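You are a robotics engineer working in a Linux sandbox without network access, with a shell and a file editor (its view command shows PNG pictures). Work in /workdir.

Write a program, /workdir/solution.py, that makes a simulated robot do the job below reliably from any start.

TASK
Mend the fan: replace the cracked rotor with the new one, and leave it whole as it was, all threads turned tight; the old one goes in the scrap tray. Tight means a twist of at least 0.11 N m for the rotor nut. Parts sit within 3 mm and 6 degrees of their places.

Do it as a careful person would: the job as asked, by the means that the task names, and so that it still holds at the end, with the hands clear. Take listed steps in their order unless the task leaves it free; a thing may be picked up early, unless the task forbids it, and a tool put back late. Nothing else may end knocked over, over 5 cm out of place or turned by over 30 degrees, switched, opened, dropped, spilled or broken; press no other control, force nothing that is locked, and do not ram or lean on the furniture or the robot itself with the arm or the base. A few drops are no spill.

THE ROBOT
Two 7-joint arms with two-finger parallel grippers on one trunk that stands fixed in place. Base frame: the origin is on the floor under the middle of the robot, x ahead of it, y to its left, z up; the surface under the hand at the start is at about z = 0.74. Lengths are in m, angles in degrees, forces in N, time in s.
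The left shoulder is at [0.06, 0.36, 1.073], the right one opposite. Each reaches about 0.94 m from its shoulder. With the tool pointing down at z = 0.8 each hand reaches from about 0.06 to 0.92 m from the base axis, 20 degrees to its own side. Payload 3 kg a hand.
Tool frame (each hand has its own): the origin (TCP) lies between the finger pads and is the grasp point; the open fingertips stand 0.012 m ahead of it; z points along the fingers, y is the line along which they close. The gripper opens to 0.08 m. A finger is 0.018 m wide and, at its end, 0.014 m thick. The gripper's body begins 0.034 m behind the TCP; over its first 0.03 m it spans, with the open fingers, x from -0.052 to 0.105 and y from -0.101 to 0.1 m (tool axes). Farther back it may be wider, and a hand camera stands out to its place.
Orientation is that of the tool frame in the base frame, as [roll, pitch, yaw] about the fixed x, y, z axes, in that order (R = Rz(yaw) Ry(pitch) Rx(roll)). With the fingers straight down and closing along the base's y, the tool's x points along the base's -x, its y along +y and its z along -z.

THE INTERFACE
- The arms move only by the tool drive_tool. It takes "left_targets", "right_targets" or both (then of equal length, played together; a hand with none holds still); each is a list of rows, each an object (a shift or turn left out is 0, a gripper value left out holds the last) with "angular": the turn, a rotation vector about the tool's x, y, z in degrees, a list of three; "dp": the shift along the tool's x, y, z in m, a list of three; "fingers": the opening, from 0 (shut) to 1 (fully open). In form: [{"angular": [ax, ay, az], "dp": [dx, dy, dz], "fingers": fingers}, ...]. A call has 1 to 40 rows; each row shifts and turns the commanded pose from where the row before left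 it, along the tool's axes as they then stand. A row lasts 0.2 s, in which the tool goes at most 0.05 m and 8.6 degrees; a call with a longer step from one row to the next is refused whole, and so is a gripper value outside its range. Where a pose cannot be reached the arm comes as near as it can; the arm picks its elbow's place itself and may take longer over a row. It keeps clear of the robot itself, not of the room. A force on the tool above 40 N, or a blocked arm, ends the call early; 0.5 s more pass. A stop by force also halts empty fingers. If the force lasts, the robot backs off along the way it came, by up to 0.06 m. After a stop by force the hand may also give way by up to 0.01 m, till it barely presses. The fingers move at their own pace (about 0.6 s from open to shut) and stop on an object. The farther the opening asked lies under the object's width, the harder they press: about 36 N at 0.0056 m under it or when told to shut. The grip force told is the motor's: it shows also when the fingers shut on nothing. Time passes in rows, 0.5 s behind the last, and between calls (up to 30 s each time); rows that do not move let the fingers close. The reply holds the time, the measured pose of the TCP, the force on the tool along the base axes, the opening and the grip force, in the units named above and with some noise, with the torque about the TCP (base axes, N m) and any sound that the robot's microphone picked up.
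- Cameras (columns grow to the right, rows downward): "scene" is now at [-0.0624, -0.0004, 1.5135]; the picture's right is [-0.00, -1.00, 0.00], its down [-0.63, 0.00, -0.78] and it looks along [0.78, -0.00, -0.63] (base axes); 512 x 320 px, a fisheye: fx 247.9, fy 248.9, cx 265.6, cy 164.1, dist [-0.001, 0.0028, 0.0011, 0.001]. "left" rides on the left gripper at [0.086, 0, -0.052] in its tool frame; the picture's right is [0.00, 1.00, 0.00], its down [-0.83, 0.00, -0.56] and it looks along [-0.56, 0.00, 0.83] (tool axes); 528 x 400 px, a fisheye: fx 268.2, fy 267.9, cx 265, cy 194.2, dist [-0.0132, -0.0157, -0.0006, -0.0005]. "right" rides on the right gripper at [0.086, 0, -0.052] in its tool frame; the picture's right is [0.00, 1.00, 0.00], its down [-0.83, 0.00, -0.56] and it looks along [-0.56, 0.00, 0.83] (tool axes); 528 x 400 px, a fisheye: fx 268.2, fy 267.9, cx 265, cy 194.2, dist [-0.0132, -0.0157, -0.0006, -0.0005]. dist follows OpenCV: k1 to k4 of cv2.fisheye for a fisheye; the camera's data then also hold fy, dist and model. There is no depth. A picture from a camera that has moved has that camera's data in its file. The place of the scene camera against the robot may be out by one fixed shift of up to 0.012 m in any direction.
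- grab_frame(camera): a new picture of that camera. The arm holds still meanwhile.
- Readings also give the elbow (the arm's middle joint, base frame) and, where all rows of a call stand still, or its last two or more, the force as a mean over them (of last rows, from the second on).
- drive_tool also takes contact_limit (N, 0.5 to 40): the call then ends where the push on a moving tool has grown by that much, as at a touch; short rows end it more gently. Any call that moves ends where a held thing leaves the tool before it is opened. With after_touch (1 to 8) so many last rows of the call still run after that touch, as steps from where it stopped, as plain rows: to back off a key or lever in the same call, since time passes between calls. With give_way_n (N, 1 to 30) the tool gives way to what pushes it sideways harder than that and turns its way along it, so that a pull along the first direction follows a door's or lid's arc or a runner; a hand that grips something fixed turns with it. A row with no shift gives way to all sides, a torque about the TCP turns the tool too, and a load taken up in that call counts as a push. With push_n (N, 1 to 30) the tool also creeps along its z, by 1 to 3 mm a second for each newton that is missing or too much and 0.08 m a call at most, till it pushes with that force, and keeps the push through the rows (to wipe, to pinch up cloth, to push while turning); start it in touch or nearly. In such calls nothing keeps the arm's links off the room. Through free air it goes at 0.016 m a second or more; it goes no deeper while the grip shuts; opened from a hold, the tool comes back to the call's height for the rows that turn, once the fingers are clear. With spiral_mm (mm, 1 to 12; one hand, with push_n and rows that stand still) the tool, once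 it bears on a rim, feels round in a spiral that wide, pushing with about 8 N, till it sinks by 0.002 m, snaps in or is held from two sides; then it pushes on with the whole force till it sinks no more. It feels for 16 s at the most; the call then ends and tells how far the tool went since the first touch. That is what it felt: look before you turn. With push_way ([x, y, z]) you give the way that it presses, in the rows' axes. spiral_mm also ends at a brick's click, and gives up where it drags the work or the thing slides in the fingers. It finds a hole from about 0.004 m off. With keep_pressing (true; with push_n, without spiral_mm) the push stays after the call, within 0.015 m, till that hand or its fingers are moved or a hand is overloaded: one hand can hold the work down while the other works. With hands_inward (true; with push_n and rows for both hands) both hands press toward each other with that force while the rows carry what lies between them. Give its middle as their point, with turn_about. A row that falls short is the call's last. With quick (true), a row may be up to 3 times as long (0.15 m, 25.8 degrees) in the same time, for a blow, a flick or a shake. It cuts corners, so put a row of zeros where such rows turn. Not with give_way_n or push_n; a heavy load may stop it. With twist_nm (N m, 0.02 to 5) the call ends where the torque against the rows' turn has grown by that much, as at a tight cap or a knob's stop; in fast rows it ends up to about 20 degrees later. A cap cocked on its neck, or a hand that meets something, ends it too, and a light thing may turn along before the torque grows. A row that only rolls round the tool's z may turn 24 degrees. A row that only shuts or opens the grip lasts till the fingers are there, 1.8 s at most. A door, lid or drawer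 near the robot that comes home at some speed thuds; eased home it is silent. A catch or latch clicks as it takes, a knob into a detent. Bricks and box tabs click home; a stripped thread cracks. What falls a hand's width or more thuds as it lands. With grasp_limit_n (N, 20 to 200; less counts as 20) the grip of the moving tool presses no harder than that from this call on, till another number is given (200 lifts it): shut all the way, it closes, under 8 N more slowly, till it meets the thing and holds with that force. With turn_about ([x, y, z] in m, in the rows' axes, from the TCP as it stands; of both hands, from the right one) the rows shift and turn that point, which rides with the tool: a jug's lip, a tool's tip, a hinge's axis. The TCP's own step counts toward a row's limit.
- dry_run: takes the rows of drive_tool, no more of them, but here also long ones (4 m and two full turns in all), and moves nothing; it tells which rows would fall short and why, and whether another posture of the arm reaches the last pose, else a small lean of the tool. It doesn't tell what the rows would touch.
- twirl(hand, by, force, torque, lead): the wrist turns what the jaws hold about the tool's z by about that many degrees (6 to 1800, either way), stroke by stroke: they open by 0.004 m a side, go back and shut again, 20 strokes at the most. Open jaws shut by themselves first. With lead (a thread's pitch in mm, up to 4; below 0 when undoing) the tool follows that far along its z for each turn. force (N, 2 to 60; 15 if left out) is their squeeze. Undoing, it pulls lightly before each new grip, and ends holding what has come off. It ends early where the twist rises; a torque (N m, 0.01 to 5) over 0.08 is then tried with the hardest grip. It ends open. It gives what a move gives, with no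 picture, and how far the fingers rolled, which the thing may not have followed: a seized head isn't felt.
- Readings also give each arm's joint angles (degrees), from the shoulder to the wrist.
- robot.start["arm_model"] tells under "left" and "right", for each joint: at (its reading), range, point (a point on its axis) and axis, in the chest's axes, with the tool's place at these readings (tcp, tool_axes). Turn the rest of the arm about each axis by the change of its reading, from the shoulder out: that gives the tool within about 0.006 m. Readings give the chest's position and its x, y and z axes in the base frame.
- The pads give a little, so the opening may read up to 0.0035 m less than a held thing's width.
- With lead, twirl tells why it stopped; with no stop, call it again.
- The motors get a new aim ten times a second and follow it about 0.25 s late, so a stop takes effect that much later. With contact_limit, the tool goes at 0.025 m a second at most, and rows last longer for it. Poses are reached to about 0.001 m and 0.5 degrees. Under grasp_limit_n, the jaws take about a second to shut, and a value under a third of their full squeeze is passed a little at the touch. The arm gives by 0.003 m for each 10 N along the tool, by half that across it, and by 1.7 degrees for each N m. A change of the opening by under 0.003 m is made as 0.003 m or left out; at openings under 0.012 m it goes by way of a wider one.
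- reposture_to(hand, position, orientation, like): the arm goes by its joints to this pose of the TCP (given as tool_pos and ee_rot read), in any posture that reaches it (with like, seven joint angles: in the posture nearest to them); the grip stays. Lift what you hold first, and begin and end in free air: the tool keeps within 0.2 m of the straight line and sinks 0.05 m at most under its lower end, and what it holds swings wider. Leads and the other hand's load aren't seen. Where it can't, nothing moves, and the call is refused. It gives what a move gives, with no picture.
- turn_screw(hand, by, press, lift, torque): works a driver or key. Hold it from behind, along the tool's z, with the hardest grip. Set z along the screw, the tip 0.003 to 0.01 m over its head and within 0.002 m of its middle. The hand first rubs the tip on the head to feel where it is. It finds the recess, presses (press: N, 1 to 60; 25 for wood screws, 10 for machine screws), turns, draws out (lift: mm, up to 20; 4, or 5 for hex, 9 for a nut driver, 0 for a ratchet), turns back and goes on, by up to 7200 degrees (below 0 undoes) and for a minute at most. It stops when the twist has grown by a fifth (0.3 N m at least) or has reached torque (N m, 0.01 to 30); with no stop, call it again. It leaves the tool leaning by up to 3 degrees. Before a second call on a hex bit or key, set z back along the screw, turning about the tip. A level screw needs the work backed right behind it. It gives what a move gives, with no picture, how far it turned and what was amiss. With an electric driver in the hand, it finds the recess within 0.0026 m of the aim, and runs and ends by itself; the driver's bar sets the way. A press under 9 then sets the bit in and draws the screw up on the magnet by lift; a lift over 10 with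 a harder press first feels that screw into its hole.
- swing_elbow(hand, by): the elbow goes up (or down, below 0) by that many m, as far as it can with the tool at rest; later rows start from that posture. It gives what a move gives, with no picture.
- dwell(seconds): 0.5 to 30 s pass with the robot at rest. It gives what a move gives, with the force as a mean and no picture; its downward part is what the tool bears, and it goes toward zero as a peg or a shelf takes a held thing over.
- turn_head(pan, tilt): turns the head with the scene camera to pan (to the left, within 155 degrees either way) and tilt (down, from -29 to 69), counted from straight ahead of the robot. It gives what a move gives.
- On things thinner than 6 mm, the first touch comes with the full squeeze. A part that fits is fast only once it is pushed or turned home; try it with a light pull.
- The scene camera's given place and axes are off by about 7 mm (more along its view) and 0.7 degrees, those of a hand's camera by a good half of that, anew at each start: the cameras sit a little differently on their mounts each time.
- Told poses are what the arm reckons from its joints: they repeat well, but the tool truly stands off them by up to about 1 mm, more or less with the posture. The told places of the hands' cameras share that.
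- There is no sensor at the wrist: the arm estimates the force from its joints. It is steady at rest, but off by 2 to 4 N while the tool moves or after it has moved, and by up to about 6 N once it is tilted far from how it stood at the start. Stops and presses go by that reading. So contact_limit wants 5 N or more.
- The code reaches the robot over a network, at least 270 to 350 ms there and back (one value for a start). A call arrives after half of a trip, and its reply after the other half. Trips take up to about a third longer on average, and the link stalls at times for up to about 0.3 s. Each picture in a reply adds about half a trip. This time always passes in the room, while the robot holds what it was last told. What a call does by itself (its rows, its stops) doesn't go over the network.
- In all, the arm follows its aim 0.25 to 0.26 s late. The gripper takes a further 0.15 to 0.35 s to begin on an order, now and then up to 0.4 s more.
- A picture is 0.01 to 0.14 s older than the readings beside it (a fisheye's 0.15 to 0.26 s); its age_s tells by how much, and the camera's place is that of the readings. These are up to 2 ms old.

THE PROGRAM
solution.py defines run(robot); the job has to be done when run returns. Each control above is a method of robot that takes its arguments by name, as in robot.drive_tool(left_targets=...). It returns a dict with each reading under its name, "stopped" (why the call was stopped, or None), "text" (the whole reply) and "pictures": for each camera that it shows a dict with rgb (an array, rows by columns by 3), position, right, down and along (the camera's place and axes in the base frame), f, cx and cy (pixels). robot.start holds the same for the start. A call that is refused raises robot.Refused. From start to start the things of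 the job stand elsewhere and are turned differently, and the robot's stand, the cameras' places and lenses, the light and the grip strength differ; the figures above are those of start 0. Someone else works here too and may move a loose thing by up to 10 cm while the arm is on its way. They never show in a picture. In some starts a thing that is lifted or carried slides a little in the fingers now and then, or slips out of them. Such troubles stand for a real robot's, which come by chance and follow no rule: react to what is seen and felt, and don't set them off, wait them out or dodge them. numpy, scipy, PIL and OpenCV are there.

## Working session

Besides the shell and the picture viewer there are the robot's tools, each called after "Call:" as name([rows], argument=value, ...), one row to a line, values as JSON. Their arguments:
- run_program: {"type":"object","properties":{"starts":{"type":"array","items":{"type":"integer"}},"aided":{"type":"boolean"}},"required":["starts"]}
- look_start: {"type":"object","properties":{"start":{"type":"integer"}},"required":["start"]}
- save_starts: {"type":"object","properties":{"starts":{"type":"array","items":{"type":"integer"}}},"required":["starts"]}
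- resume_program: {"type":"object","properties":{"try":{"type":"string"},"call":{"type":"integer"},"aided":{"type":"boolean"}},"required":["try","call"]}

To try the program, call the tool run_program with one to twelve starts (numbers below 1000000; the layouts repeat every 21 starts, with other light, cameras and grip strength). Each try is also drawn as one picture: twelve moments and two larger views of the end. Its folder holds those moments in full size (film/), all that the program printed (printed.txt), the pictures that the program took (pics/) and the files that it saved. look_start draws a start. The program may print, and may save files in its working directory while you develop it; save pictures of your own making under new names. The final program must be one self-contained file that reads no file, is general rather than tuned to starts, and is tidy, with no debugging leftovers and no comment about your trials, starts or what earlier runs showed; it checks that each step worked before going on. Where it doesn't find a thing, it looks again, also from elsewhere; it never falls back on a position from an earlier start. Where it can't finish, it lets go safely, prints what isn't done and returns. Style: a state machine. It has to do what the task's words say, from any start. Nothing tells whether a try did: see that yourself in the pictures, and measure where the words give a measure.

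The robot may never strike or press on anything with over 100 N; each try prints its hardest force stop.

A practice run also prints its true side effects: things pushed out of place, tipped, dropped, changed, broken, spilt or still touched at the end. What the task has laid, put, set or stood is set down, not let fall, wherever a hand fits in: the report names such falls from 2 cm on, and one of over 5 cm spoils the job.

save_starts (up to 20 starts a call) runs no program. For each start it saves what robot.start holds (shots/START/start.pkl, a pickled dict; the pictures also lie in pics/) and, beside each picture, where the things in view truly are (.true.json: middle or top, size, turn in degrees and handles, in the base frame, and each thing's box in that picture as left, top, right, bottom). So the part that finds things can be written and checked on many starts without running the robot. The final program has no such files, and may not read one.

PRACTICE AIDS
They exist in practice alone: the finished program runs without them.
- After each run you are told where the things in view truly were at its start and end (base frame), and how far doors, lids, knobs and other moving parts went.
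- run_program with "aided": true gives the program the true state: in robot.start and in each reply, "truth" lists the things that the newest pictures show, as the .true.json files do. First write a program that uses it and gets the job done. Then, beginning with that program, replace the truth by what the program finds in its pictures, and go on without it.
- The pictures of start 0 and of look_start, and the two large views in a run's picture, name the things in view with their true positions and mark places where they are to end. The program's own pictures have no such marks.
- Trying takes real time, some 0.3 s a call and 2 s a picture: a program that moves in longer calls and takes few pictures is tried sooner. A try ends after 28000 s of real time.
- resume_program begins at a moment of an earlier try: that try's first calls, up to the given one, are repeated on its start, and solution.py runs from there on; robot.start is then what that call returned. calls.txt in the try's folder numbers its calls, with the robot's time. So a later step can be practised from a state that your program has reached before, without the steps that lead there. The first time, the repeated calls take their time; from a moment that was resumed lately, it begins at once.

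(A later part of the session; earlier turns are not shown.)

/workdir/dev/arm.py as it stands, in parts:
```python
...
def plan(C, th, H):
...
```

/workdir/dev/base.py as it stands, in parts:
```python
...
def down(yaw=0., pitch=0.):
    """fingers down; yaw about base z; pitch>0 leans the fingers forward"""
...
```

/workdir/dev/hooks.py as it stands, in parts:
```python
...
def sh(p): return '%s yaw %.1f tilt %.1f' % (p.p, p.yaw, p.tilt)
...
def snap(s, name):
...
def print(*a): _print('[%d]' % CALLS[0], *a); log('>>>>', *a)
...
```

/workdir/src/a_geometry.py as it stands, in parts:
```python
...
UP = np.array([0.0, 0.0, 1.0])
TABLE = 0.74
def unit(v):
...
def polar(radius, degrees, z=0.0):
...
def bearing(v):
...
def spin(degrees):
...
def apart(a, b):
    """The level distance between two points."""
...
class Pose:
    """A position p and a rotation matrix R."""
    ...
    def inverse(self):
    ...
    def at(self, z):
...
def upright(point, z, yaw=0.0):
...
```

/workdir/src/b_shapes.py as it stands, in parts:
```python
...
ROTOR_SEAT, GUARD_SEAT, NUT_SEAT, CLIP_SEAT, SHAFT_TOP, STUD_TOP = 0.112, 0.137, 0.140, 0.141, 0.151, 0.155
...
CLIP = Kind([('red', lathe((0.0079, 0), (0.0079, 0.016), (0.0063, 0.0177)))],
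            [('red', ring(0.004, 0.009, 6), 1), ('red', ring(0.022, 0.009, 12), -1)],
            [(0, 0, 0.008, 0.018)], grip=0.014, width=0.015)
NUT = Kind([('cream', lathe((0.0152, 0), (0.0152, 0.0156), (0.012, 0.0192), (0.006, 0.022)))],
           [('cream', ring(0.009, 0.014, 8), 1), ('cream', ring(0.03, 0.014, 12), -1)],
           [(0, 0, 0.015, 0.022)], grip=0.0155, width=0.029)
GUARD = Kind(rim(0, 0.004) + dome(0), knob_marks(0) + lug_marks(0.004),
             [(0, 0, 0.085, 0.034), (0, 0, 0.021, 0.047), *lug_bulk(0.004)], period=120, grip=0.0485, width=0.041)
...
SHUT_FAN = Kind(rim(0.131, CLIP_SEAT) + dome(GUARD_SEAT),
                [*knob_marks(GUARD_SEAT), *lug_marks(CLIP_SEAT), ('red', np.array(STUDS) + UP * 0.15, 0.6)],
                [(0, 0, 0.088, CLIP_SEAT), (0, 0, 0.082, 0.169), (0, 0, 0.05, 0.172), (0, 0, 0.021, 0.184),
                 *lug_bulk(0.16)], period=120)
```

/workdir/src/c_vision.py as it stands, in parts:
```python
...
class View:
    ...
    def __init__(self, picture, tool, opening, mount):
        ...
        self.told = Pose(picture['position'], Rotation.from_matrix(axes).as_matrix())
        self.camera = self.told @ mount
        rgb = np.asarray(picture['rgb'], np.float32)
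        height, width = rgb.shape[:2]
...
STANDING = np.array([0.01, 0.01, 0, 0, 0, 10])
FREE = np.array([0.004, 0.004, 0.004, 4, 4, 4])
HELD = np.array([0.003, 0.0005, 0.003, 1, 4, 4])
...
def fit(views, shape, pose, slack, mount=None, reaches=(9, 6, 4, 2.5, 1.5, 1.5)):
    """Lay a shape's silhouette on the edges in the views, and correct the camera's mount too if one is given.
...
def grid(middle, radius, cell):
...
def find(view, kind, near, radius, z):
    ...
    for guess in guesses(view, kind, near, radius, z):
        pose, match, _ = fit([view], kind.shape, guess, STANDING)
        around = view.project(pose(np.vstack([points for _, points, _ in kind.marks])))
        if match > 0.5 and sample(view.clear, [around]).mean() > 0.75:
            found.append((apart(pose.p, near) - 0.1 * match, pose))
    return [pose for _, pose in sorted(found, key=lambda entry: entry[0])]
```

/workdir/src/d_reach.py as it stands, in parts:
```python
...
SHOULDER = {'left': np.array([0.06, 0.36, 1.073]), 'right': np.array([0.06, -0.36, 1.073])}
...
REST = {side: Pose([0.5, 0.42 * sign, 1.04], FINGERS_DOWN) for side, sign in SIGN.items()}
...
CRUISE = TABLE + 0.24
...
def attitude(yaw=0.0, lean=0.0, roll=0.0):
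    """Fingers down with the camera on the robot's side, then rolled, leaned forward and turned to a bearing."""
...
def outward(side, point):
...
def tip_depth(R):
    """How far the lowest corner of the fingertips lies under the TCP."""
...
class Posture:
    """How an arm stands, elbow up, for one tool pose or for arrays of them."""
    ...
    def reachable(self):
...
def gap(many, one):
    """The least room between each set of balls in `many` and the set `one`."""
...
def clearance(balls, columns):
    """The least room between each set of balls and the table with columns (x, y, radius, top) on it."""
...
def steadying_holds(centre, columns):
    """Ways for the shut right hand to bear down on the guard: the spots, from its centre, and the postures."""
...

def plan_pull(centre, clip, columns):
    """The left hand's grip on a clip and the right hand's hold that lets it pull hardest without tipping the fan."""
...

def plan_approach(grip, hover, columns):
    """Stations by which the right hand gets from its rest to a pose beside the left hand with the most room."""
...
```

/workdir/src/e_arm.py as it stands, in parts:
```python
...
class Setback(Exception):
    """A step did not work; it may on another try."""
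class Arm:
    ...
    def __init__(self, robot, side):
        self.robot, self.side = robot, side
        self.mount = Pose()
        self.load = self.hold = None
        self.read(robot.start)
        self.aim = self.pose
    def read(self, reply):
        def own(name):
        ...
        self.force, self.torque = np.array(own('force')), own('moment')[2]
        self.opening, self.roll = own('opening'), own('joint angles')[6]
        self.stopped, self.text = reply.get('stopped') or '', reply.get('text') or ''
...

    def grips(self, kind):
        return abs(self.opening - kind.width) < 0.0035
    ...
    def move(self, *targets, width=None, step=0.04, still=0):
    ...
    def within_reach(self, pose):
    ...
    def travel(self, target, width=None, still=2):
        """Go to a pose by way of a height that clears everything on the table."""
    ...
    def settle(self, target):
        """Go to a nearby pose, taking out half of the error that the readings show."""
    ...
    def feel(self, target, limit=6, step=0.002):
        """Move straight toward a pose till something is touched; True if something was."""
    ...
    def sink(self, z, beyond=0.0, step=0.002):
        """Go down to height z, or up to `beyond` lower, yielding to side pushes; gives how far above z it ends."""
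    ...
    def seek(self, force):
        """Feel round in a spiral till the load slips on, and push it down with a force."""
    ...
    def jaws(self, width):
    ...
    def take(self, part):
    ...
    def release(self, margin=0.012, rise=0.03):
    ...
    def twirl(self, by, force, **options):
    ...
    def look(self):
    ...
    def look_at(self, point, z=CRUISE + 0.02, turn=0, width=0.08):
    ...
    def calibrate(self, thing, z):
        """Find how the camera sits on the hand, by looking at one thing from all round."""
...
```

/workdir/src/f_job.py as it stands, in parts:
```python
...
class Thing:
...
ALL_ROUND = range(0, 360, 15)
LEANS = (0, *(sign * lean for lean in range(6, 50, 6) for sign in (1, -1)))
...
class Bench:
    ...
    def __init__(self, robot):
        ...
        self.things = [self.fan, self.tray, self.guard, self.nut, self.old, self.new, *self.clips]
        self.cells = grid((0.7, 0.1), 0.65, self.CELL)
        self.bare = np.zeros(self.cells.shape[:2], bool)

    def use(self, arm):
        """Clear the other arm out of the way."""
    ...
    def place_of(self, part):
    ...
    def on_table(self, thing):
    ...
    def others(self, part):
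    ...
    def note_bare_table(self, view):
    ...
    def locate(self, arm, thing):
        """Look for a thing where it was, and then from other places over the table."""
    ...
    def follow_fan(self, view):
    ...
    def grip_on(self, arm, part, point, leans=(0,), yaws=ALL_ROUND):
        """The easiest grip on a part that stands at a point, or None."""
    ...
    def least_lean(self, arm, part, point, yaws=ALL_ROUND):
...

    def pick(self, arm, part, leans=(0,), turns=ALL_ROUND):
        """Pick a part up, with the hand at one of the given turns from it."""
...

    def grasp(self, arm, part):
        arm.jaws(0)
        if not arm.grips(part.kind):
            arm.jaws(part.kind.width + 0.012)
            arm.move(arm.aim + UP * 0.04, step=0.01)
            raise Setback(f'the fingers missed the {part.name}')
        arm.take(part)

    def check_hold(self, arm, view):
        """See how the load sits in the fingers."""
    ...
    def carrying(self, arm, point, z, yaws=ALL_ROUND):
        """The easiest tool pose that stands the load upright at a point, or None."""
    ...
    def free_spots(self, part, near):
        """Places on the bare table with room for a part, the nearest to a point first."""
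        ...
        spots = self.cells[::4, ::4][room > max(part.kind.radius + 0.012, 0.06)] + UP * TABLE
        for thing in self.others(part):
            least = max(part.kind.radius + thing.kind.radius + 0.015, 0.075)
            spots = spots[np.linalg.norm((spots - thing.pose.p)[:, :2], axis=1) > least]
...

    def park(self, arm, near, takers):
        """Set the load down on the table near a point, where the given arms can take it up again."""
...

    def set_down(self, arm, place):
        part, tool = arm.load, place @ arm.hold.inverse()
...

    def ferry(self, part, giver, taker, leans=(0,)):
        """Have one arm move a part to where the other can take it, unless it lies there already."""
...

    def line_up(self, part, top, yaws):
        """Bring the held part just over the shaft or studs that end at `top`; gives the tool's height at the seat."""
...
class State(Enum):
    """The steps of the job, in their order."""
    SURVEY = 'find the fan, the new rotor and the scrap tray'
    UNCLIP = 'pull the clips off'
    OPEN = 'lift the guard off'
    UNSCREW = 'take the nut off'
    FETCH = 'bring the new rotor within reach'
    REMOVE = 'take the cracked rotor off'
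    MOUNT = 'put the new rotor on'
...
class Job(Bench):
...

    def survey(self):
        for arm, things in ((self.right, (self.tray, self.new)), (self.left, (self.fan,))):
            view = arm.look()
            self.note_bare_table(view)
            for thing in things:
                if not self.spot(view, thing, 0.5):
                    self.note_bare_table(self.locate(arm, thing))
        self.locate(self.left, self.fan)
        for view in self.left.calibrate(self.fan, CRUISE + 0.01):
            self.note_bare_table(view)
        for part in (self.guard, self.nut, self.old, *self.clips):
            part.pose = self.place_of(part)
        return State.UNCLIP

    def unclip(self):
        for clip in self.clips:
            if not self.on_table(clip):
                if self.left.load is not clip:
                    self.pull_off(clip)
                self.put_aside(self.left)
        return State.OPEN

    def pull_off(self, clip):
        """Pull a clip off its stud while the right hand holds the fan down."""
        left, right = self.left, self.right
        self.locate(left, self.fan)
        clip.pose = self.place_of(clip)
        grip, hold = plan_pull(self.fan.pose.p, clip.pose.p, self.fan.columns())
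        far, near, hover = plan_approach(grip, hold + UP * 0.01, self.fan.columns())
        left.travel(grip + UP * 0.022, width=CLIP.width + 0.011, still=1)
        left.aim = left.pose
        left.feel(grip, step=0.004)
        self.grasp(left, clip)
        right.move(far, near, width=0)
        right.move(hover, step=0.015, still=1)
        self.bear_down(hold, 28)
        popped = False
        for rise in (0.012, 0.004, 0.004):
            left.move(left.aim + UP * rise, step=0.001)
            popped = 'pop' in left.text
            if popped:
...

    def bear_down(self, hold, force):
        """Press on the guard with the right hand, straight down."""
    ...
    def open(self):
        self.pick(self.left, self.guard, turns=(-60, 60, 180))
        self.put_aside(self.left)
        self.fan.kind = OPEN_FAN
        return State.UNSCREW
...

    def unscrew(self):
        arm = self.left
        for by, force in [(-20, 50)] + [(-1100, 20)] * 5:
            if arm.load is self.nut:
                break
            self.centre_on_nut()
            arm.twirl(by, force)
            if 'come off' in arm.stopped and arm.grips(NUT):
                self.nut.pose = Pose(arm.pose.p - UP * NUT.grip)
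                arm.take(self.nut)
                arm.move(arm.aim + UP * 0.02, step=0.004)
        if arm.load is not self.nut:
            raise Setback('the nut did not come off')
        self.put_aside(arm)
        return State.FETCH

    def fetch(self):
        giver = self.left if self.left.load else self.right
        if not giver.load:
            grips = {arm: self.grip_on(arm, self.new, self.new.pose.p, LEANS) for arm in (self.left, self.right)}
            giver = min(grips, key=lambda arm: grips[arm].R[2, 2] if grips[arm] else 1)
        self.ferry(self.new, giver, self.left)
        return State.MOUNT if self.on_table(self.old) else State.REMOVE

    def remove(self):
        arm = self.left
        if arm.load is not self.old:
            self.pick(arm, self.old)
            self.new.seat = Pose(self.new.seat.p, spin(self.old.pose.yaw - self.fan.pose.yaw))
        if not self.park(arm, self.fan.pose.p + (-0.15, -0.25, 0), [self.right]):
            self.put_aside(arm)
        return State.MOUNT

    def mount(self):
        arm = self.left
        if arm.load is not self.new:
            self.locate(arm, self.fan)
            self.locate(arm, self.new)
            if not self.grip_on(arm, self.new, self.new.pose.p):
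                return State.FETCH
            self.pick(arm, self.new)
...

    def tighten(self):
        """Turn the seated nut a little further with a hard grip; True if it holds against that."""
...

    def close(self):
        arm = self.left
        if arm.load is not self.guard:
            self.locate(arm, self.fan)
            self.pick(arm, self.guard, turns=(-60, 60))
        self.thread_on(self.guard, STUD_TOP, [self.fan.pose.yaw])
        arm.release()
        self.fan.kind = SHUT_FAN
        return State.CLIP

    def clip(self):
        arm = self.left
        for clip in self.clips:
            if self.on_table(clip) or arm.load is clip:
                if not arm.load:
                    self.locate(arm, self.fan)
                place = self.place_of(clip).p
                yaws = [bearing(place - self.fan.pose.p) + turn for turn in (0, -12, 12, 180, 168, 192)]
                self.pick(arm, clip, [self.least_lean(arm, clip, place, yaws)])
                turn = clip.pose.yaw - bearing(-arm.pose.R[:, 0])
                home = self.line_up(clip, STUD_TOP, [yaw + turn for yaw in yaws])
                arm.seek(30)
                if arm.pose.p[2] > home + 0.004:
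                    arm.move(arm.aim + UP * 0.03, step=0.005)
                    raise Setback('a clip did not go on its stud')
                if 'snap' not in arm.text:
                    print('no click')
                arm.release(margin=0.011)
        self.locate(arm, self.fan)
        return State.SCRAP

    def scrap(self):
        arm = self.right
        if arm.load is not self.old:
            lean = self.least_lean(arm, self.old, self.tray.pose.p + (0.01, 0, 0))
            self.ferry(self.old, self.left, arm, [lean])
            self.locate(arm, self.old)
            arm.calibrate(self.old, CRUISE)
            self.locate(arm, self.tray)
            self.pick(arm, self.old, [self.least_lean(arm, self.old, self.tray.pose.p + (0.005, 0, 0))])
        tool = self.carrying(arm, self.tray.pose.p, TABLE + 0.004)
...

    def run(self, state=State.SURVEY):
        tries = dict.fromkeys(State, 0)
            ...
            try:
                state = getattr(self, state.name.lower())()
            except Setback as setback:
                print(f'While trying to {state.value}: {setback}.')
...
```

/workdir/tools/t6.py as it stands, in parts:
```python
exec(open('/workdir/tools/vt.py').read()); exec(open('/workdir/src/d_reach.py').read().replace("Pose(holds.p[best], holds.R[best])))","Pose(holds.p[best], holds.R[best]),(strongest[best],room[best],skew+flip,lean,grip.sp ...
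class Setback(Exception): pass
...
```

```bash
cd /workdir && grep -E 'mount right' -A14 runs/015_start0/log.txt | grep -E 'mount|spot|hold' | cut -c1-160; tail -22 runs/015_start0/log.txt | grep -v '^      T' | cut -c1-160; python3 - <<'EOF'
def sub(s,a,b):
    assert s.count(a)==1,(s.count(a),a); return s.replace(a,b)
def between(s,a,b,new): return s[:s.index(a)]+new+s[s.index(b):]
p='src/c_vision.py'; s=open(p).read()
s=sub(s,"        self.camera = self.told @ mount\n","        self.camera, self.calibrated = self.told @ (mount or Pose()), mount is not None\n")
s=sub(s,"FREE = np.array","ROUGH = np.array([0.01, 0.01, 0.005, 0, 0, 10])\nFREE = np.array")
s=sub(s,"fit([view], kind.shape, guess, STANDING)","fit([view], kind.shape, guess, STANDING if view.calibrated else ROUGH)")
s=sub(s,"0.1 * match, pose))","0.1 * match, pose.at(z)))")
open(p,'w').write(s)

p='src/d_reach.py'; s=open(p).read()
s=between(s,"def plan_pull(","def plan_approach(",'''def unlike(holds, merit, count=8):
    """The holds with the most merit, leaving out those turned much like a better one."""
    merit = merit.copy()
    for _ in range(count):
        best = merit.argmax()
        if merit[best] > 0:
            yield Pose(holds.p[best], holds.R[best])
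            merit[(holds.R * holds.R[best]).sum(axis=(1, 2)) > 2.7] = 0


def plan_pulls(centre, clip, columns):
    """Grips on a clip, each with holds for the right hand; those that pull hardest without tipping the fan first."""
    spots, holds = steadying_holds(centre, columns)
    balls = holds.balls()
    press, weight, footing = 30, 14, 0.134
    pulls = np.arange(0, 40, 0.25)
    moments = np.linalg.norm(press * spots[:, None, :2] - pulls[:, None] * (clip - centre)[:2], axis=2)
    strongest = np.minimum(0.25 * (moments < footing * (weight + press - pulls)).sum(axis=1), 29)
    plans = {}
    for skew, flip, lean in itertools.product((0, -16, 16), (0, 180), (0, -6, 6, -12, 12, -18, 18)):
        R = attitude(bearing(clip - centre) + skew + flip, lean)
        grip = Posture('left', clip + UP * (CLIP.grip - 0.012 + tip_depth(R)), R)
        if grip.reachable() and len(spots) and clearance(grip.balls()[:-2], columns) > 0.004:
            room = gap(balls, grip.balls())
            strain = 0.04 * (abs(lean) + abs(skew)) + 0.3 * np.maximum(holds.twist - 105, 0)
            merit = (strongest + 120 * np.minimum(room, 0.03) - strain) * (room > 0.015)
            if merit.max() > plans.get((skew, flip), [0])[0]:
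                plans[skew, flip] = merit.max(), Pose(grip.p, R), unlike(holds, merit)
    return [plan[1:] for plan in sorted(plans.values(), key=lambda plan: -plan[0])]


''')
open(p,'w').write(s)

p='src/e_arm.py'; s=open(p).read()
s=sub(s,"""        self.mount = Pose()
        self.load = self.hold = None
""","""        self.mount = self.load = self.hold = None
""")
s=sub(s,"self.opening, self.roll = own('opening'), own('joint angles')[6]","self.opening, self.squeeze, self.roll = own('opening'), own('grasp_force'), own('joint angles')[6]")
s=sub(s,"    def grips(self, kind):",'''    def can_go(self, *targets):
        rows = self.rows(targets, 0.04)
        return len(rows) <= 40 and 'fall short' not in self.robot.dry_run(**{f'{self.side}_targets': rows})['text']

    def grips(self, kind):''')
open(p,'w').write(s)

p='src/f_job.py'; s=open(p).read()
s=sub(s,"""        self.cells = grid((0.7, 0.1), 0.65, self.CELL)
""","""        self.fan_home = Thing('place of the fan', SHUT_FAN)
        self.cells = grid((0.7, 0.15), 0.7, self.CELL)
""")
s=between(s,"    def pick(self, arm, part","    def grasp(self",'''    def obtain(self, arm, part, leans=(0,), turns=ALL_ROUND):
        """Pick a part up with the hand at one of the given turns from it; if need be, move it nearer first."""
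        for _ in range(3):
            self.locate(arm, part)
            grip = self.grip_on(arm, part, part.pose.p, leans, [part.pose.yaw + turn for turn in turns])
            if grip:
                return self.pick(arm, part, grip)
            self.ferry(part, arm, leans)
        raise Setback(f'the {part.name} is out of reach')

    def handiest(self, part):
        """The arm that can grip a part with the least lean, or None."""
        grips = {arm: self.grip_on(arm, part, part.pose.p, LEANS) for arm in (self.left, self.right)}
        return min(filter(grips.get, grips), key=lambda arm: grips[arm].R[2, 2], default=None)

    def ferry(self, part, taker, leans=(0,)):
        """Move a part to where an arm can take it, unless it lies there already."""
        if self.grip_on(taker, part, part.pose.p, leans):
            return
        arm = self.handiest(part)
        if arm:
            self.locate(arm, part)
        grip = arm and self.grip_on(arm, part, part.pose.p, LEANS)
        if not grip:
            raise Setback(f'the {part.name} is out of reach')
        self.pick(arm, part, grip)
        self.park(arm, taker)

    def pick(self, arm, part, grip):
        expected = part.pose.p
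        arm.travel(grip + UP * 0.04, width=part.kind.width + 0.022)
        if not self.spot(arm.look(), part, 0.015, [expected[2]]):
            raise Setback(f'the {part.name} is no longer where it was')
        grip = grip + (part.pose.p - expected)
        arm.settle(grip + UP * 0.02)
        if arm.sink(grip.p[2], step=0.004) > 0.003:
            raise Setback(f'the fingers did not get round the {part.name}')
        self.grasp(arm, part)
        arm.take(part)
        arm.move(arm.aim + UP * (0.02 if self.on_table(part) else 0.045), step=0.005)
        away = (part.pose.p - self.fan.pose.p) * [1, 1, 0]
        overlap = part.kind.radius + self.fan.kind.radius - np.linalg.norm(away)
        if expected[2] < TABLE + 0.01 and overlap > 0:
            arm.move(arm.within_reach(arm.aim + unit(away) * overlap), step=0.01)

''')
s=between(s,"    def grasp(self","    def check_hold(self",'''    def grasp(self, arm, part):
        arm.jaws(0)
        if not arm.grips(part.kind):
            arm.jaws(part.kind.width + 0.012)
            raise Setback(f'the fingers missed the {part.name}')

''')
s=sub(s,"""        for thing in self.others(part):
            least =""","""        for thing in self.others(part) + [self.fan_home] * self.on_table(self.fan_home):
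            least =""")
s=between(s,"    def park(self","    def set_down(self",'''    def park(self, arm, *takers):
        """Set the load down on the table, where the first of the given arms that can will take it up again."""
        part = arm.load
        if part in (self.old, self.new):
            offset = (-0.12, -0.22, 0)
        else:
            offset = (-0.04, 0.46 if part is self.guard else 0.25, 0)
        for taker, spot in itertools.product(takers or [arm], self.free_spots(part, self.fan.pose.p + offset)):
            tool = all(apart(spot, SHOULDER[one.side]) < 0.82 for one in (arm, taker)) and self.carrying(arm, spot, TABLE)
            if tool and self.grip_on(taker, part, spot + polar(0.01, outward(taker.side, spot))):
                arm.travel(tool + UP * 0.03)
                self.check_hold(arm, arm.look())
                return self.set_down(arm, upright(spot, TABLE, part.pose.yaw))
        raise Setback(f'there is no room for the {part.name}')

''')
s=between(s,"    def ferry(self, part, giver","    def line_up(self",'''    def free_hands(self):
        """Set down what is carried, and let go of anything else."""
        for arm in (self.right, self.left):
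            if arm.load:
                self.park(self.use(arm))
            elif arm.squeeze > 5 and arm.opening > 0.001:
                arm.release()

    def slide_fan(self, place):
        """Take the fan by the guard's knob, ease its weight and slide it to a place on the table."""
        arm = self.left
        self.locate(arm, self.fan)
        shift = place.p - self.fan.pose.p
        grip = self.grip_on(arm, self.guard, self.place_of(self.guard).p, yaws=bearing(shift) + np.array([-90, 90]))
        if grip is None:
            raise Setback('the fan is out of reach')
        arm.travel(grip + UP * 0.02, width=GUARD.width + 0.022, still=0)
        arm.feel(grip, step=0.004)
        self.grasp(arm, self.guard)
        there = place @ self.fan.pose.inverse() @ grip
        arm.move(grip + UP * 0.005, there + UP * 0.005, there, step=0.005)
        arm.release()
        self.fan.pose = place
        self.locate(arm, self.fan)

''')
s=between(s,"    SURVEY = ","    REMOVE = ","""    SURVEY = 'find the fan, the new rotor and the scrap tray'
    FETCH = 'bring the new rotor within reach'
    UNCLIP = 'pull the clips off'
    OPEN = 'lift the guard off'
    UNSCREW = 'take the nut off'
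""")
s=between(s,"    def survey(self","    def bear_down(self",'''    def survey(self):
        for arm, things in ((self.right, (self.new, self.tray)), (self.left, (self.fan,))):
            view = arm.look()
            self.note_bare_table(view)
            for thing in things:
                if not self.spot(view, thing, 0.5):
                    self.locate(arm, thing)
        for arm, thing in ((self.right, self.tray), (self.left, self.fan)):
            self.locate(arm, thing)
            for view in arm.calibrate(thing, CRUISE + 0.01):
                self.note_bare_table(view)
        for thing in (self.fan, self.tray, self.new):
            self.bare |= np.linalg.norm(self.cells - thing.pose.p * [1, 1, 0], axis=-1) < thing.kind.radius + 0.01
        for part in (self.guard, self.nut, self.old, *self.clips):
            part.pose = self.place_of(part)
        return State.FETCH

    def fetch(self):
        if not self.grip_on(self.left, self.new, self.new.pose.p):
            self.locate(self.handiest(self.new) or self.left, self.new)
            if not self.handiest(self.new):
                self.make_way()
            self.ferry(self.new, self.left)
        if self.fan_home.pose:
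            self.slide_fan(self.fan_home.pose)
            self.fan_home.pose = None
        return State.UNCLIP

    def make_way(self):
        """Slide the fan aside, so that the new rotor behind it can be reached."""
        here, place = self.fan.pose, None
        for spot in self.free_spots(self.fan, here.p)[:250]:
            self.fan.pose = here + (spot - here.p) * 0.8
            if self.grip_on(self.left, self.new, self.new.pose.p, LEANS) and apart(spot, SHOULDER['left']) < 0.76:
                place = Pose(spot, here.R)
                break
        self.fan.pose = here
        if place is None:
            raise Setback('the new rotor is out of reach')
        self.fan_home.pose = self.fan_home.pose or here
        self.slide_fan(place)

    def unclip(self):
        for clip in self.clips:
            if not self.on_table(clip):
                self.pull_off(clip)
                self.park(self.left)
        return State.OPEN

    def reach_round(self, clip):
        """Put the left fingers round a clip; gives the right hand's way to just over the guard."""
        left, columns = self.left, self.fan.columns()
        for grip, holds in plan_pulls(self.fan.pose.p, clip.pose.p, columns):
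            left.travel(grip + UP * 0.022, width=CLIP.width + 0.011, still=1)
            left.aim = left.pose
            if left.feel(grip, step=0.004) and left.pose.p[2] > grip.p[2] + 0.003:
                raise Setback('the fingers did not get round a clip')
            for hold in holds:
                way = plan_approach(grip, hold + UP * 0.01, columns)
                if self.right.can_go(*way, hold):
                    return way
        raise Setback('the two hands do not both reach the fan')

    def pull_off(self, clip):
        """Pull a clip off its stud while the right hand holds the fan down."""
        left, right = self.left, self.right
        self.locate(left, self.fan)
        clip.pose = self.place_of(clip)
        far, near, hover = self.reach_round(clip)
        self.grasp(left, clip)
        grip, hold = left.aim, left.pose.inverse() @ clip.pose
        try:
            right.move(far, near, width=0)
            right.move(hover, step=0.015, still=1)
            self.bear_down(hover + UP * -0.01, 28)
            for rise in (0.012, 0.004, 0.004):
                left.move(left.aim + UP * rise, step=0.001)
                if left.grips(CLIP) and left.pose.p[2] > left.aim.p[2] - 0.002:
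                    clip.pose = left.pose @ hold
                    left.take(clip)
                    return
            raise Setback('a clip did not come off')
        finally:
            if not left.load:
                left.move(grip if left.grips(CLIP) else left.aim, step=0.003)
                left.jaws(CLIP.width + 0.011)
            if apart(right.aim.p, hover.p) < 0.03:
                right.move(hover, step=0.005)
                right.move(near, far, REST['right'])

''')
s=sub(s,"""        self.pick(self.left, self.guard, turns=(-60, 60, 180))
        self.put_aside(self.left)
""","""        if not self.on_table(self.guard):
            self.obtain(self.left, self.guard, turns=(-60, 60, 180))
            self.park(self.left)
""")
s=between(s,"    def unscrew(self","    def tighten(self",'''    def unscrew(self):
        arm = self.left
        for by, force in [(-20, 50)] + [(-1100, 20)] * 6:
            if self.on_table(self.nut):
                return State.REMOVE
            self.centre_on_nut()
            arm.twirl(by, force)
            if 'come off' in arm.stopped and arm.grips(NUT):
                self.nut.pose = Pose(arm.pose.p - UP * NUT.grip)
                arm.take(self.nut)
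                arm.move(arm.aim + UP * 0.02, step=0.004)
                self.park(arm)
        raise Setback('the nut did not come off')

    def remove(self):
        if not self.on_table(self.old):
            self.obtain(self.left, self.old)
            self.new.seat = Pose(self.new.seat.p, spin(self.old.pose.yaw - self.fan.pose.yaw))
            self.park(self.left, self.right, self.left)
        return State.MOUNT

    def mount(self):
        arm = self.left
        self.locate(arm, self.fan)
        self.obtain(arm, self.new)
        self.thread_on(self.new, SHAFT_TOP, [self.place_of(self.new).yaw + turn for turn in (0, 120, 240)])
        arm.release()
        self.follow_fan(self.locate(arm, self.new))
        return State.MOUNT if self.on_table(self.new) else State.SCREW

    def screw(self):
        arm = self.left
        if self.on_table(self.nut):
            self.obtain(arm, self.nut)
            self.thread_on(self.nut, SHAFT_TOP, ALL_ROUND, short=0.0065)
            arm.twirl(720, 15)
        for _ in range(8):
            self.centre_on_nut()
            arm.twirl(1000, 15, torque=0.16)
            if 'twist' in arm.stopped and self.centre_on_nut() < 0.0015 and self.tighten():
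                arm.move(arm.aim + UP * 0.03, step=0.015)
                return State.CLOSE
        raise Setback('the nut did not come tight')

''')
s=between(s,"    def close(self","    def run(self",'''    def close(self):
        arm = self.left
        self.locate(arm, self.fan)
        self.obtain(arm, self.guard, turns=(-60, 60))
        self.thread_on(self.guard, STUD_TOP, [self.fan.pose.yaw])
        arm.release()
        self.fan.kind = SHUT_FAN
        return State.CLIP

    def clip(self):
        arm = self.left
        for clip in filter(self.on_table, self.clips):
            self.locate(arm, self.fan)
            place = self.place_of(clip).p
            yaws = [bearing(place - self.fan.pose.p) + turn for turn in (0, -12, 12, 180, 168, 192)]
            self.obtain(arm, clip, [self.least_lean(arm, clip, place, yaws)])
            turn = clip.pose.yaw - bearing(-arm.pose.R[:, 0])
            home = self.line_up(clip, STUD_TOP, [yaw + turn for yaw in yaws])
            arm.seek(30)
            if arm.pose.p[2] > home + 0.004:
                arm.move(arm.aim + UP * 0.03, step=0.005)
                raise Setback('a clip did not go on its stud')
            if 'snap' not in arm.text:
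                print('no click')
            arm.release(margin=0.011)
        self.locate(arm, self.fan)
        return State.SCRAP

    def scrap(self):
        arm = self.right
        leans = [self.least_lean(arm, self.old, self.tray.pose.p + (0.01, 0, 0))]
        self.ferry(self.old, arm, leans)
        self.obtain(arm, self.old, leans)
        tool = self.carrying(arm, self.tray.pose.p, TABLE + 0.004)
        if tool is None:
            raise Setback('the scrap tray is out of reach')
        arm.travel(tool + UP * 0.05)
        self.check_hold(arm, arm.look())
        self.set_down(arm, upright(self.tray.pose.p, TABLE + 0.004, self.old.pose.yaw))
        arm.look_at(self.tray.pose.p)
        return State.DONE

    def withdraw(self):
        """Set down whatever is held, and take both hands away."""
        for step in (self.free_hands, lambda: self.use(self.left), lambda: self.use(self.right)):
            try:
                step()
            except Setback as setback:
                print(f'While withdrawing: {setback}.')

''')
s=sub(s,"""            try:
                state = getattr""","""            try:
                self.free_hands()
                state = getattr""")
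open(p,'w').write(s)
EOF
tools/build.sh dev; cat > /tmp/a.py <<'EOF'
exec(open('/workdir/tools/snap.py').read())
j=Job(Fake()); j.bare[:]=(j.cells[...,0]>0.5)&(j.cells[...,0]<1.0)&(j.cells[...,1]<0.8)
j.fan.pose=upright((0.71,0.25),TABLE); j.new.pose=upright((0.903,0.136),TABLE,177); j.tray.pose=upright((0.805,-0.15),TABLE)
j.slide_fan=lambda p: (print(sh(p)), setattr(j.fan,'pose',p))
t=time.time(); j.make_way(); print(time.time()-t, sh(j.grip_on(j.left,j.new,j.new.pose.p,LEANS)))
EOF
python3 /tmp/a.py
```

```text
      mount right [-0.72, -0.11, 1.0] [0.06, -0.01, 0.01] [ 0.5927 -0.0906  0.74  ] yaw 30.7 tilt 0.0 q 0.77
      spot scrap tray True [ 0.8045 -0.2511  0.74  ] yaw -0.2 tilt 0.0 q 0.91
      spot cracked rotor True [ 0.5925 -0.0908  0.74  ] yaw 30.7 tilt 0.0 q 0.96
      spot cracked rotor True [ 0.5932 -0.09    0.74  ] yaw 30.7 tilt 0.0 q 0.89
      spot cracked rotor True [ 0.5932 -0.09    0.74  ] yaw 30.7 tilt 0.0 q 0.89
437 1179.2 R scrap.pick.move [0.5935,-0.0896,0.7895] [179.7,0.1,-164.2] [-0.2,-1.3,-0.9] Mz 0.1 o 0.059 g 0.2 
438 1181.1 R pick.sink.feel [0.5934,-0.0897,0.7693] [179.7,0.1,-164.2] [-1.6,-0.8,0.7] Mz 0.25 o 0.059 g 0.0 
439 1182.4 R pick.settle.move [0.5934,-0.0896,0.7694] [179.7,0.2,-164.2] [-1.9,-0.8,0.5] Mz 0.25 o 0.059 g 0.1 
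440 1183.7 R pick.settle.move [0.5934,-0.0905,0.7694] [-179.8,0.0,-164.6] [-1.2,-0.4,0.3] Mz 0.17 o 0.059 g 0.0 
441 1185.0 R pick.settle.move [0.5934,-0.09,0.7683] [179.8,0.1,-164.2] [-0.7,-1.0,0.0] Mz 0.04 o 0.059 g 0.1 
442 1186.4 R pick.grasp.jaws [0.5932,-0.0898,0.7683] [179.8,0.1,-164.2] [-0.7,-1.6,-0.1] Mz 0.02 o 0.0364 g 36.3 
443 1188.1 R scrap.pick.move [0.5929,-0.0899,0.7883] [179.8,0.1,-164.2] [1.0,-0.5,-1.5] Mz -0.06 o 0.0364 g 36.7 
444 1192.6 R scrap.travel.move [0.8046,-0.2509,0.822] [179.8,-0.1,-164.6] [-0.3,0.5,-0.7] Mz 0.01 o 0.0364 g 36.1 
445 grab_frame right 
      hold cracked rotor [ 0.3  0.5 28.6] d [0.3 0.5 0.3] [-0.2  0.1 -1.1] [ 0.8041 -0.2504  0.7934] yaw 31.4 tilt 0.4 q 0.92
446 1194.7 R scrap.set_down.move [0.8046,-0.2517,0.7806] [179.9,0.3,-164.6] [0.2,-0.2,-0.5] Mz 0.1 o 0.0364 g 36.2 
447 1197.4 R set_down.sink.feel [0.8051,-0.2514,0.7724] [179.9,0.2,-164.6] [-0.3,-0.8,-0.9] Mz 0.2 o 0.0364 g 36.2 TOUCH
448 1198.9 R set_down.release.jaws [0.8043,-0.2513,0.7721] [179.9,0.2,-164.6] [0.0,-0.8,-1.5] Mz 0.15 o 0.0482 g 0.1 
449 1200.2 R set_down.release.move [0.8041,-0.2513,0.8028] [179.9,0.2,-164.6] [0.8,-1.8,-1.0] Mz -0.11 o 0.0482 g 0.1 
450 1203.0 R look_at.travel.move [0.7797,-0.2546,0.9997] [-179.9,-0.5,-171.7] [-2.2,1.1,-2.0] Mz 0.05 o 0.0799 g 0.1 
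451 grab_frame right 
452 1206.8 R withdraw.travel.move [0.5,-0.4193,1.0407] [-179.9,-0.2,180.0] [0.9,1.2,-2.8] Mz 0.02 o 0.0799 g 0.0 
>>>> The fan is mended and the cracked rotor is in the tray.
1335 solution.py
[0.7  0.35 0.74] yaw 0.0 tilt 0.0
0.6408681869506836 [0.903 0.136 0.772] yaw 180.0 tilt 144.0
```

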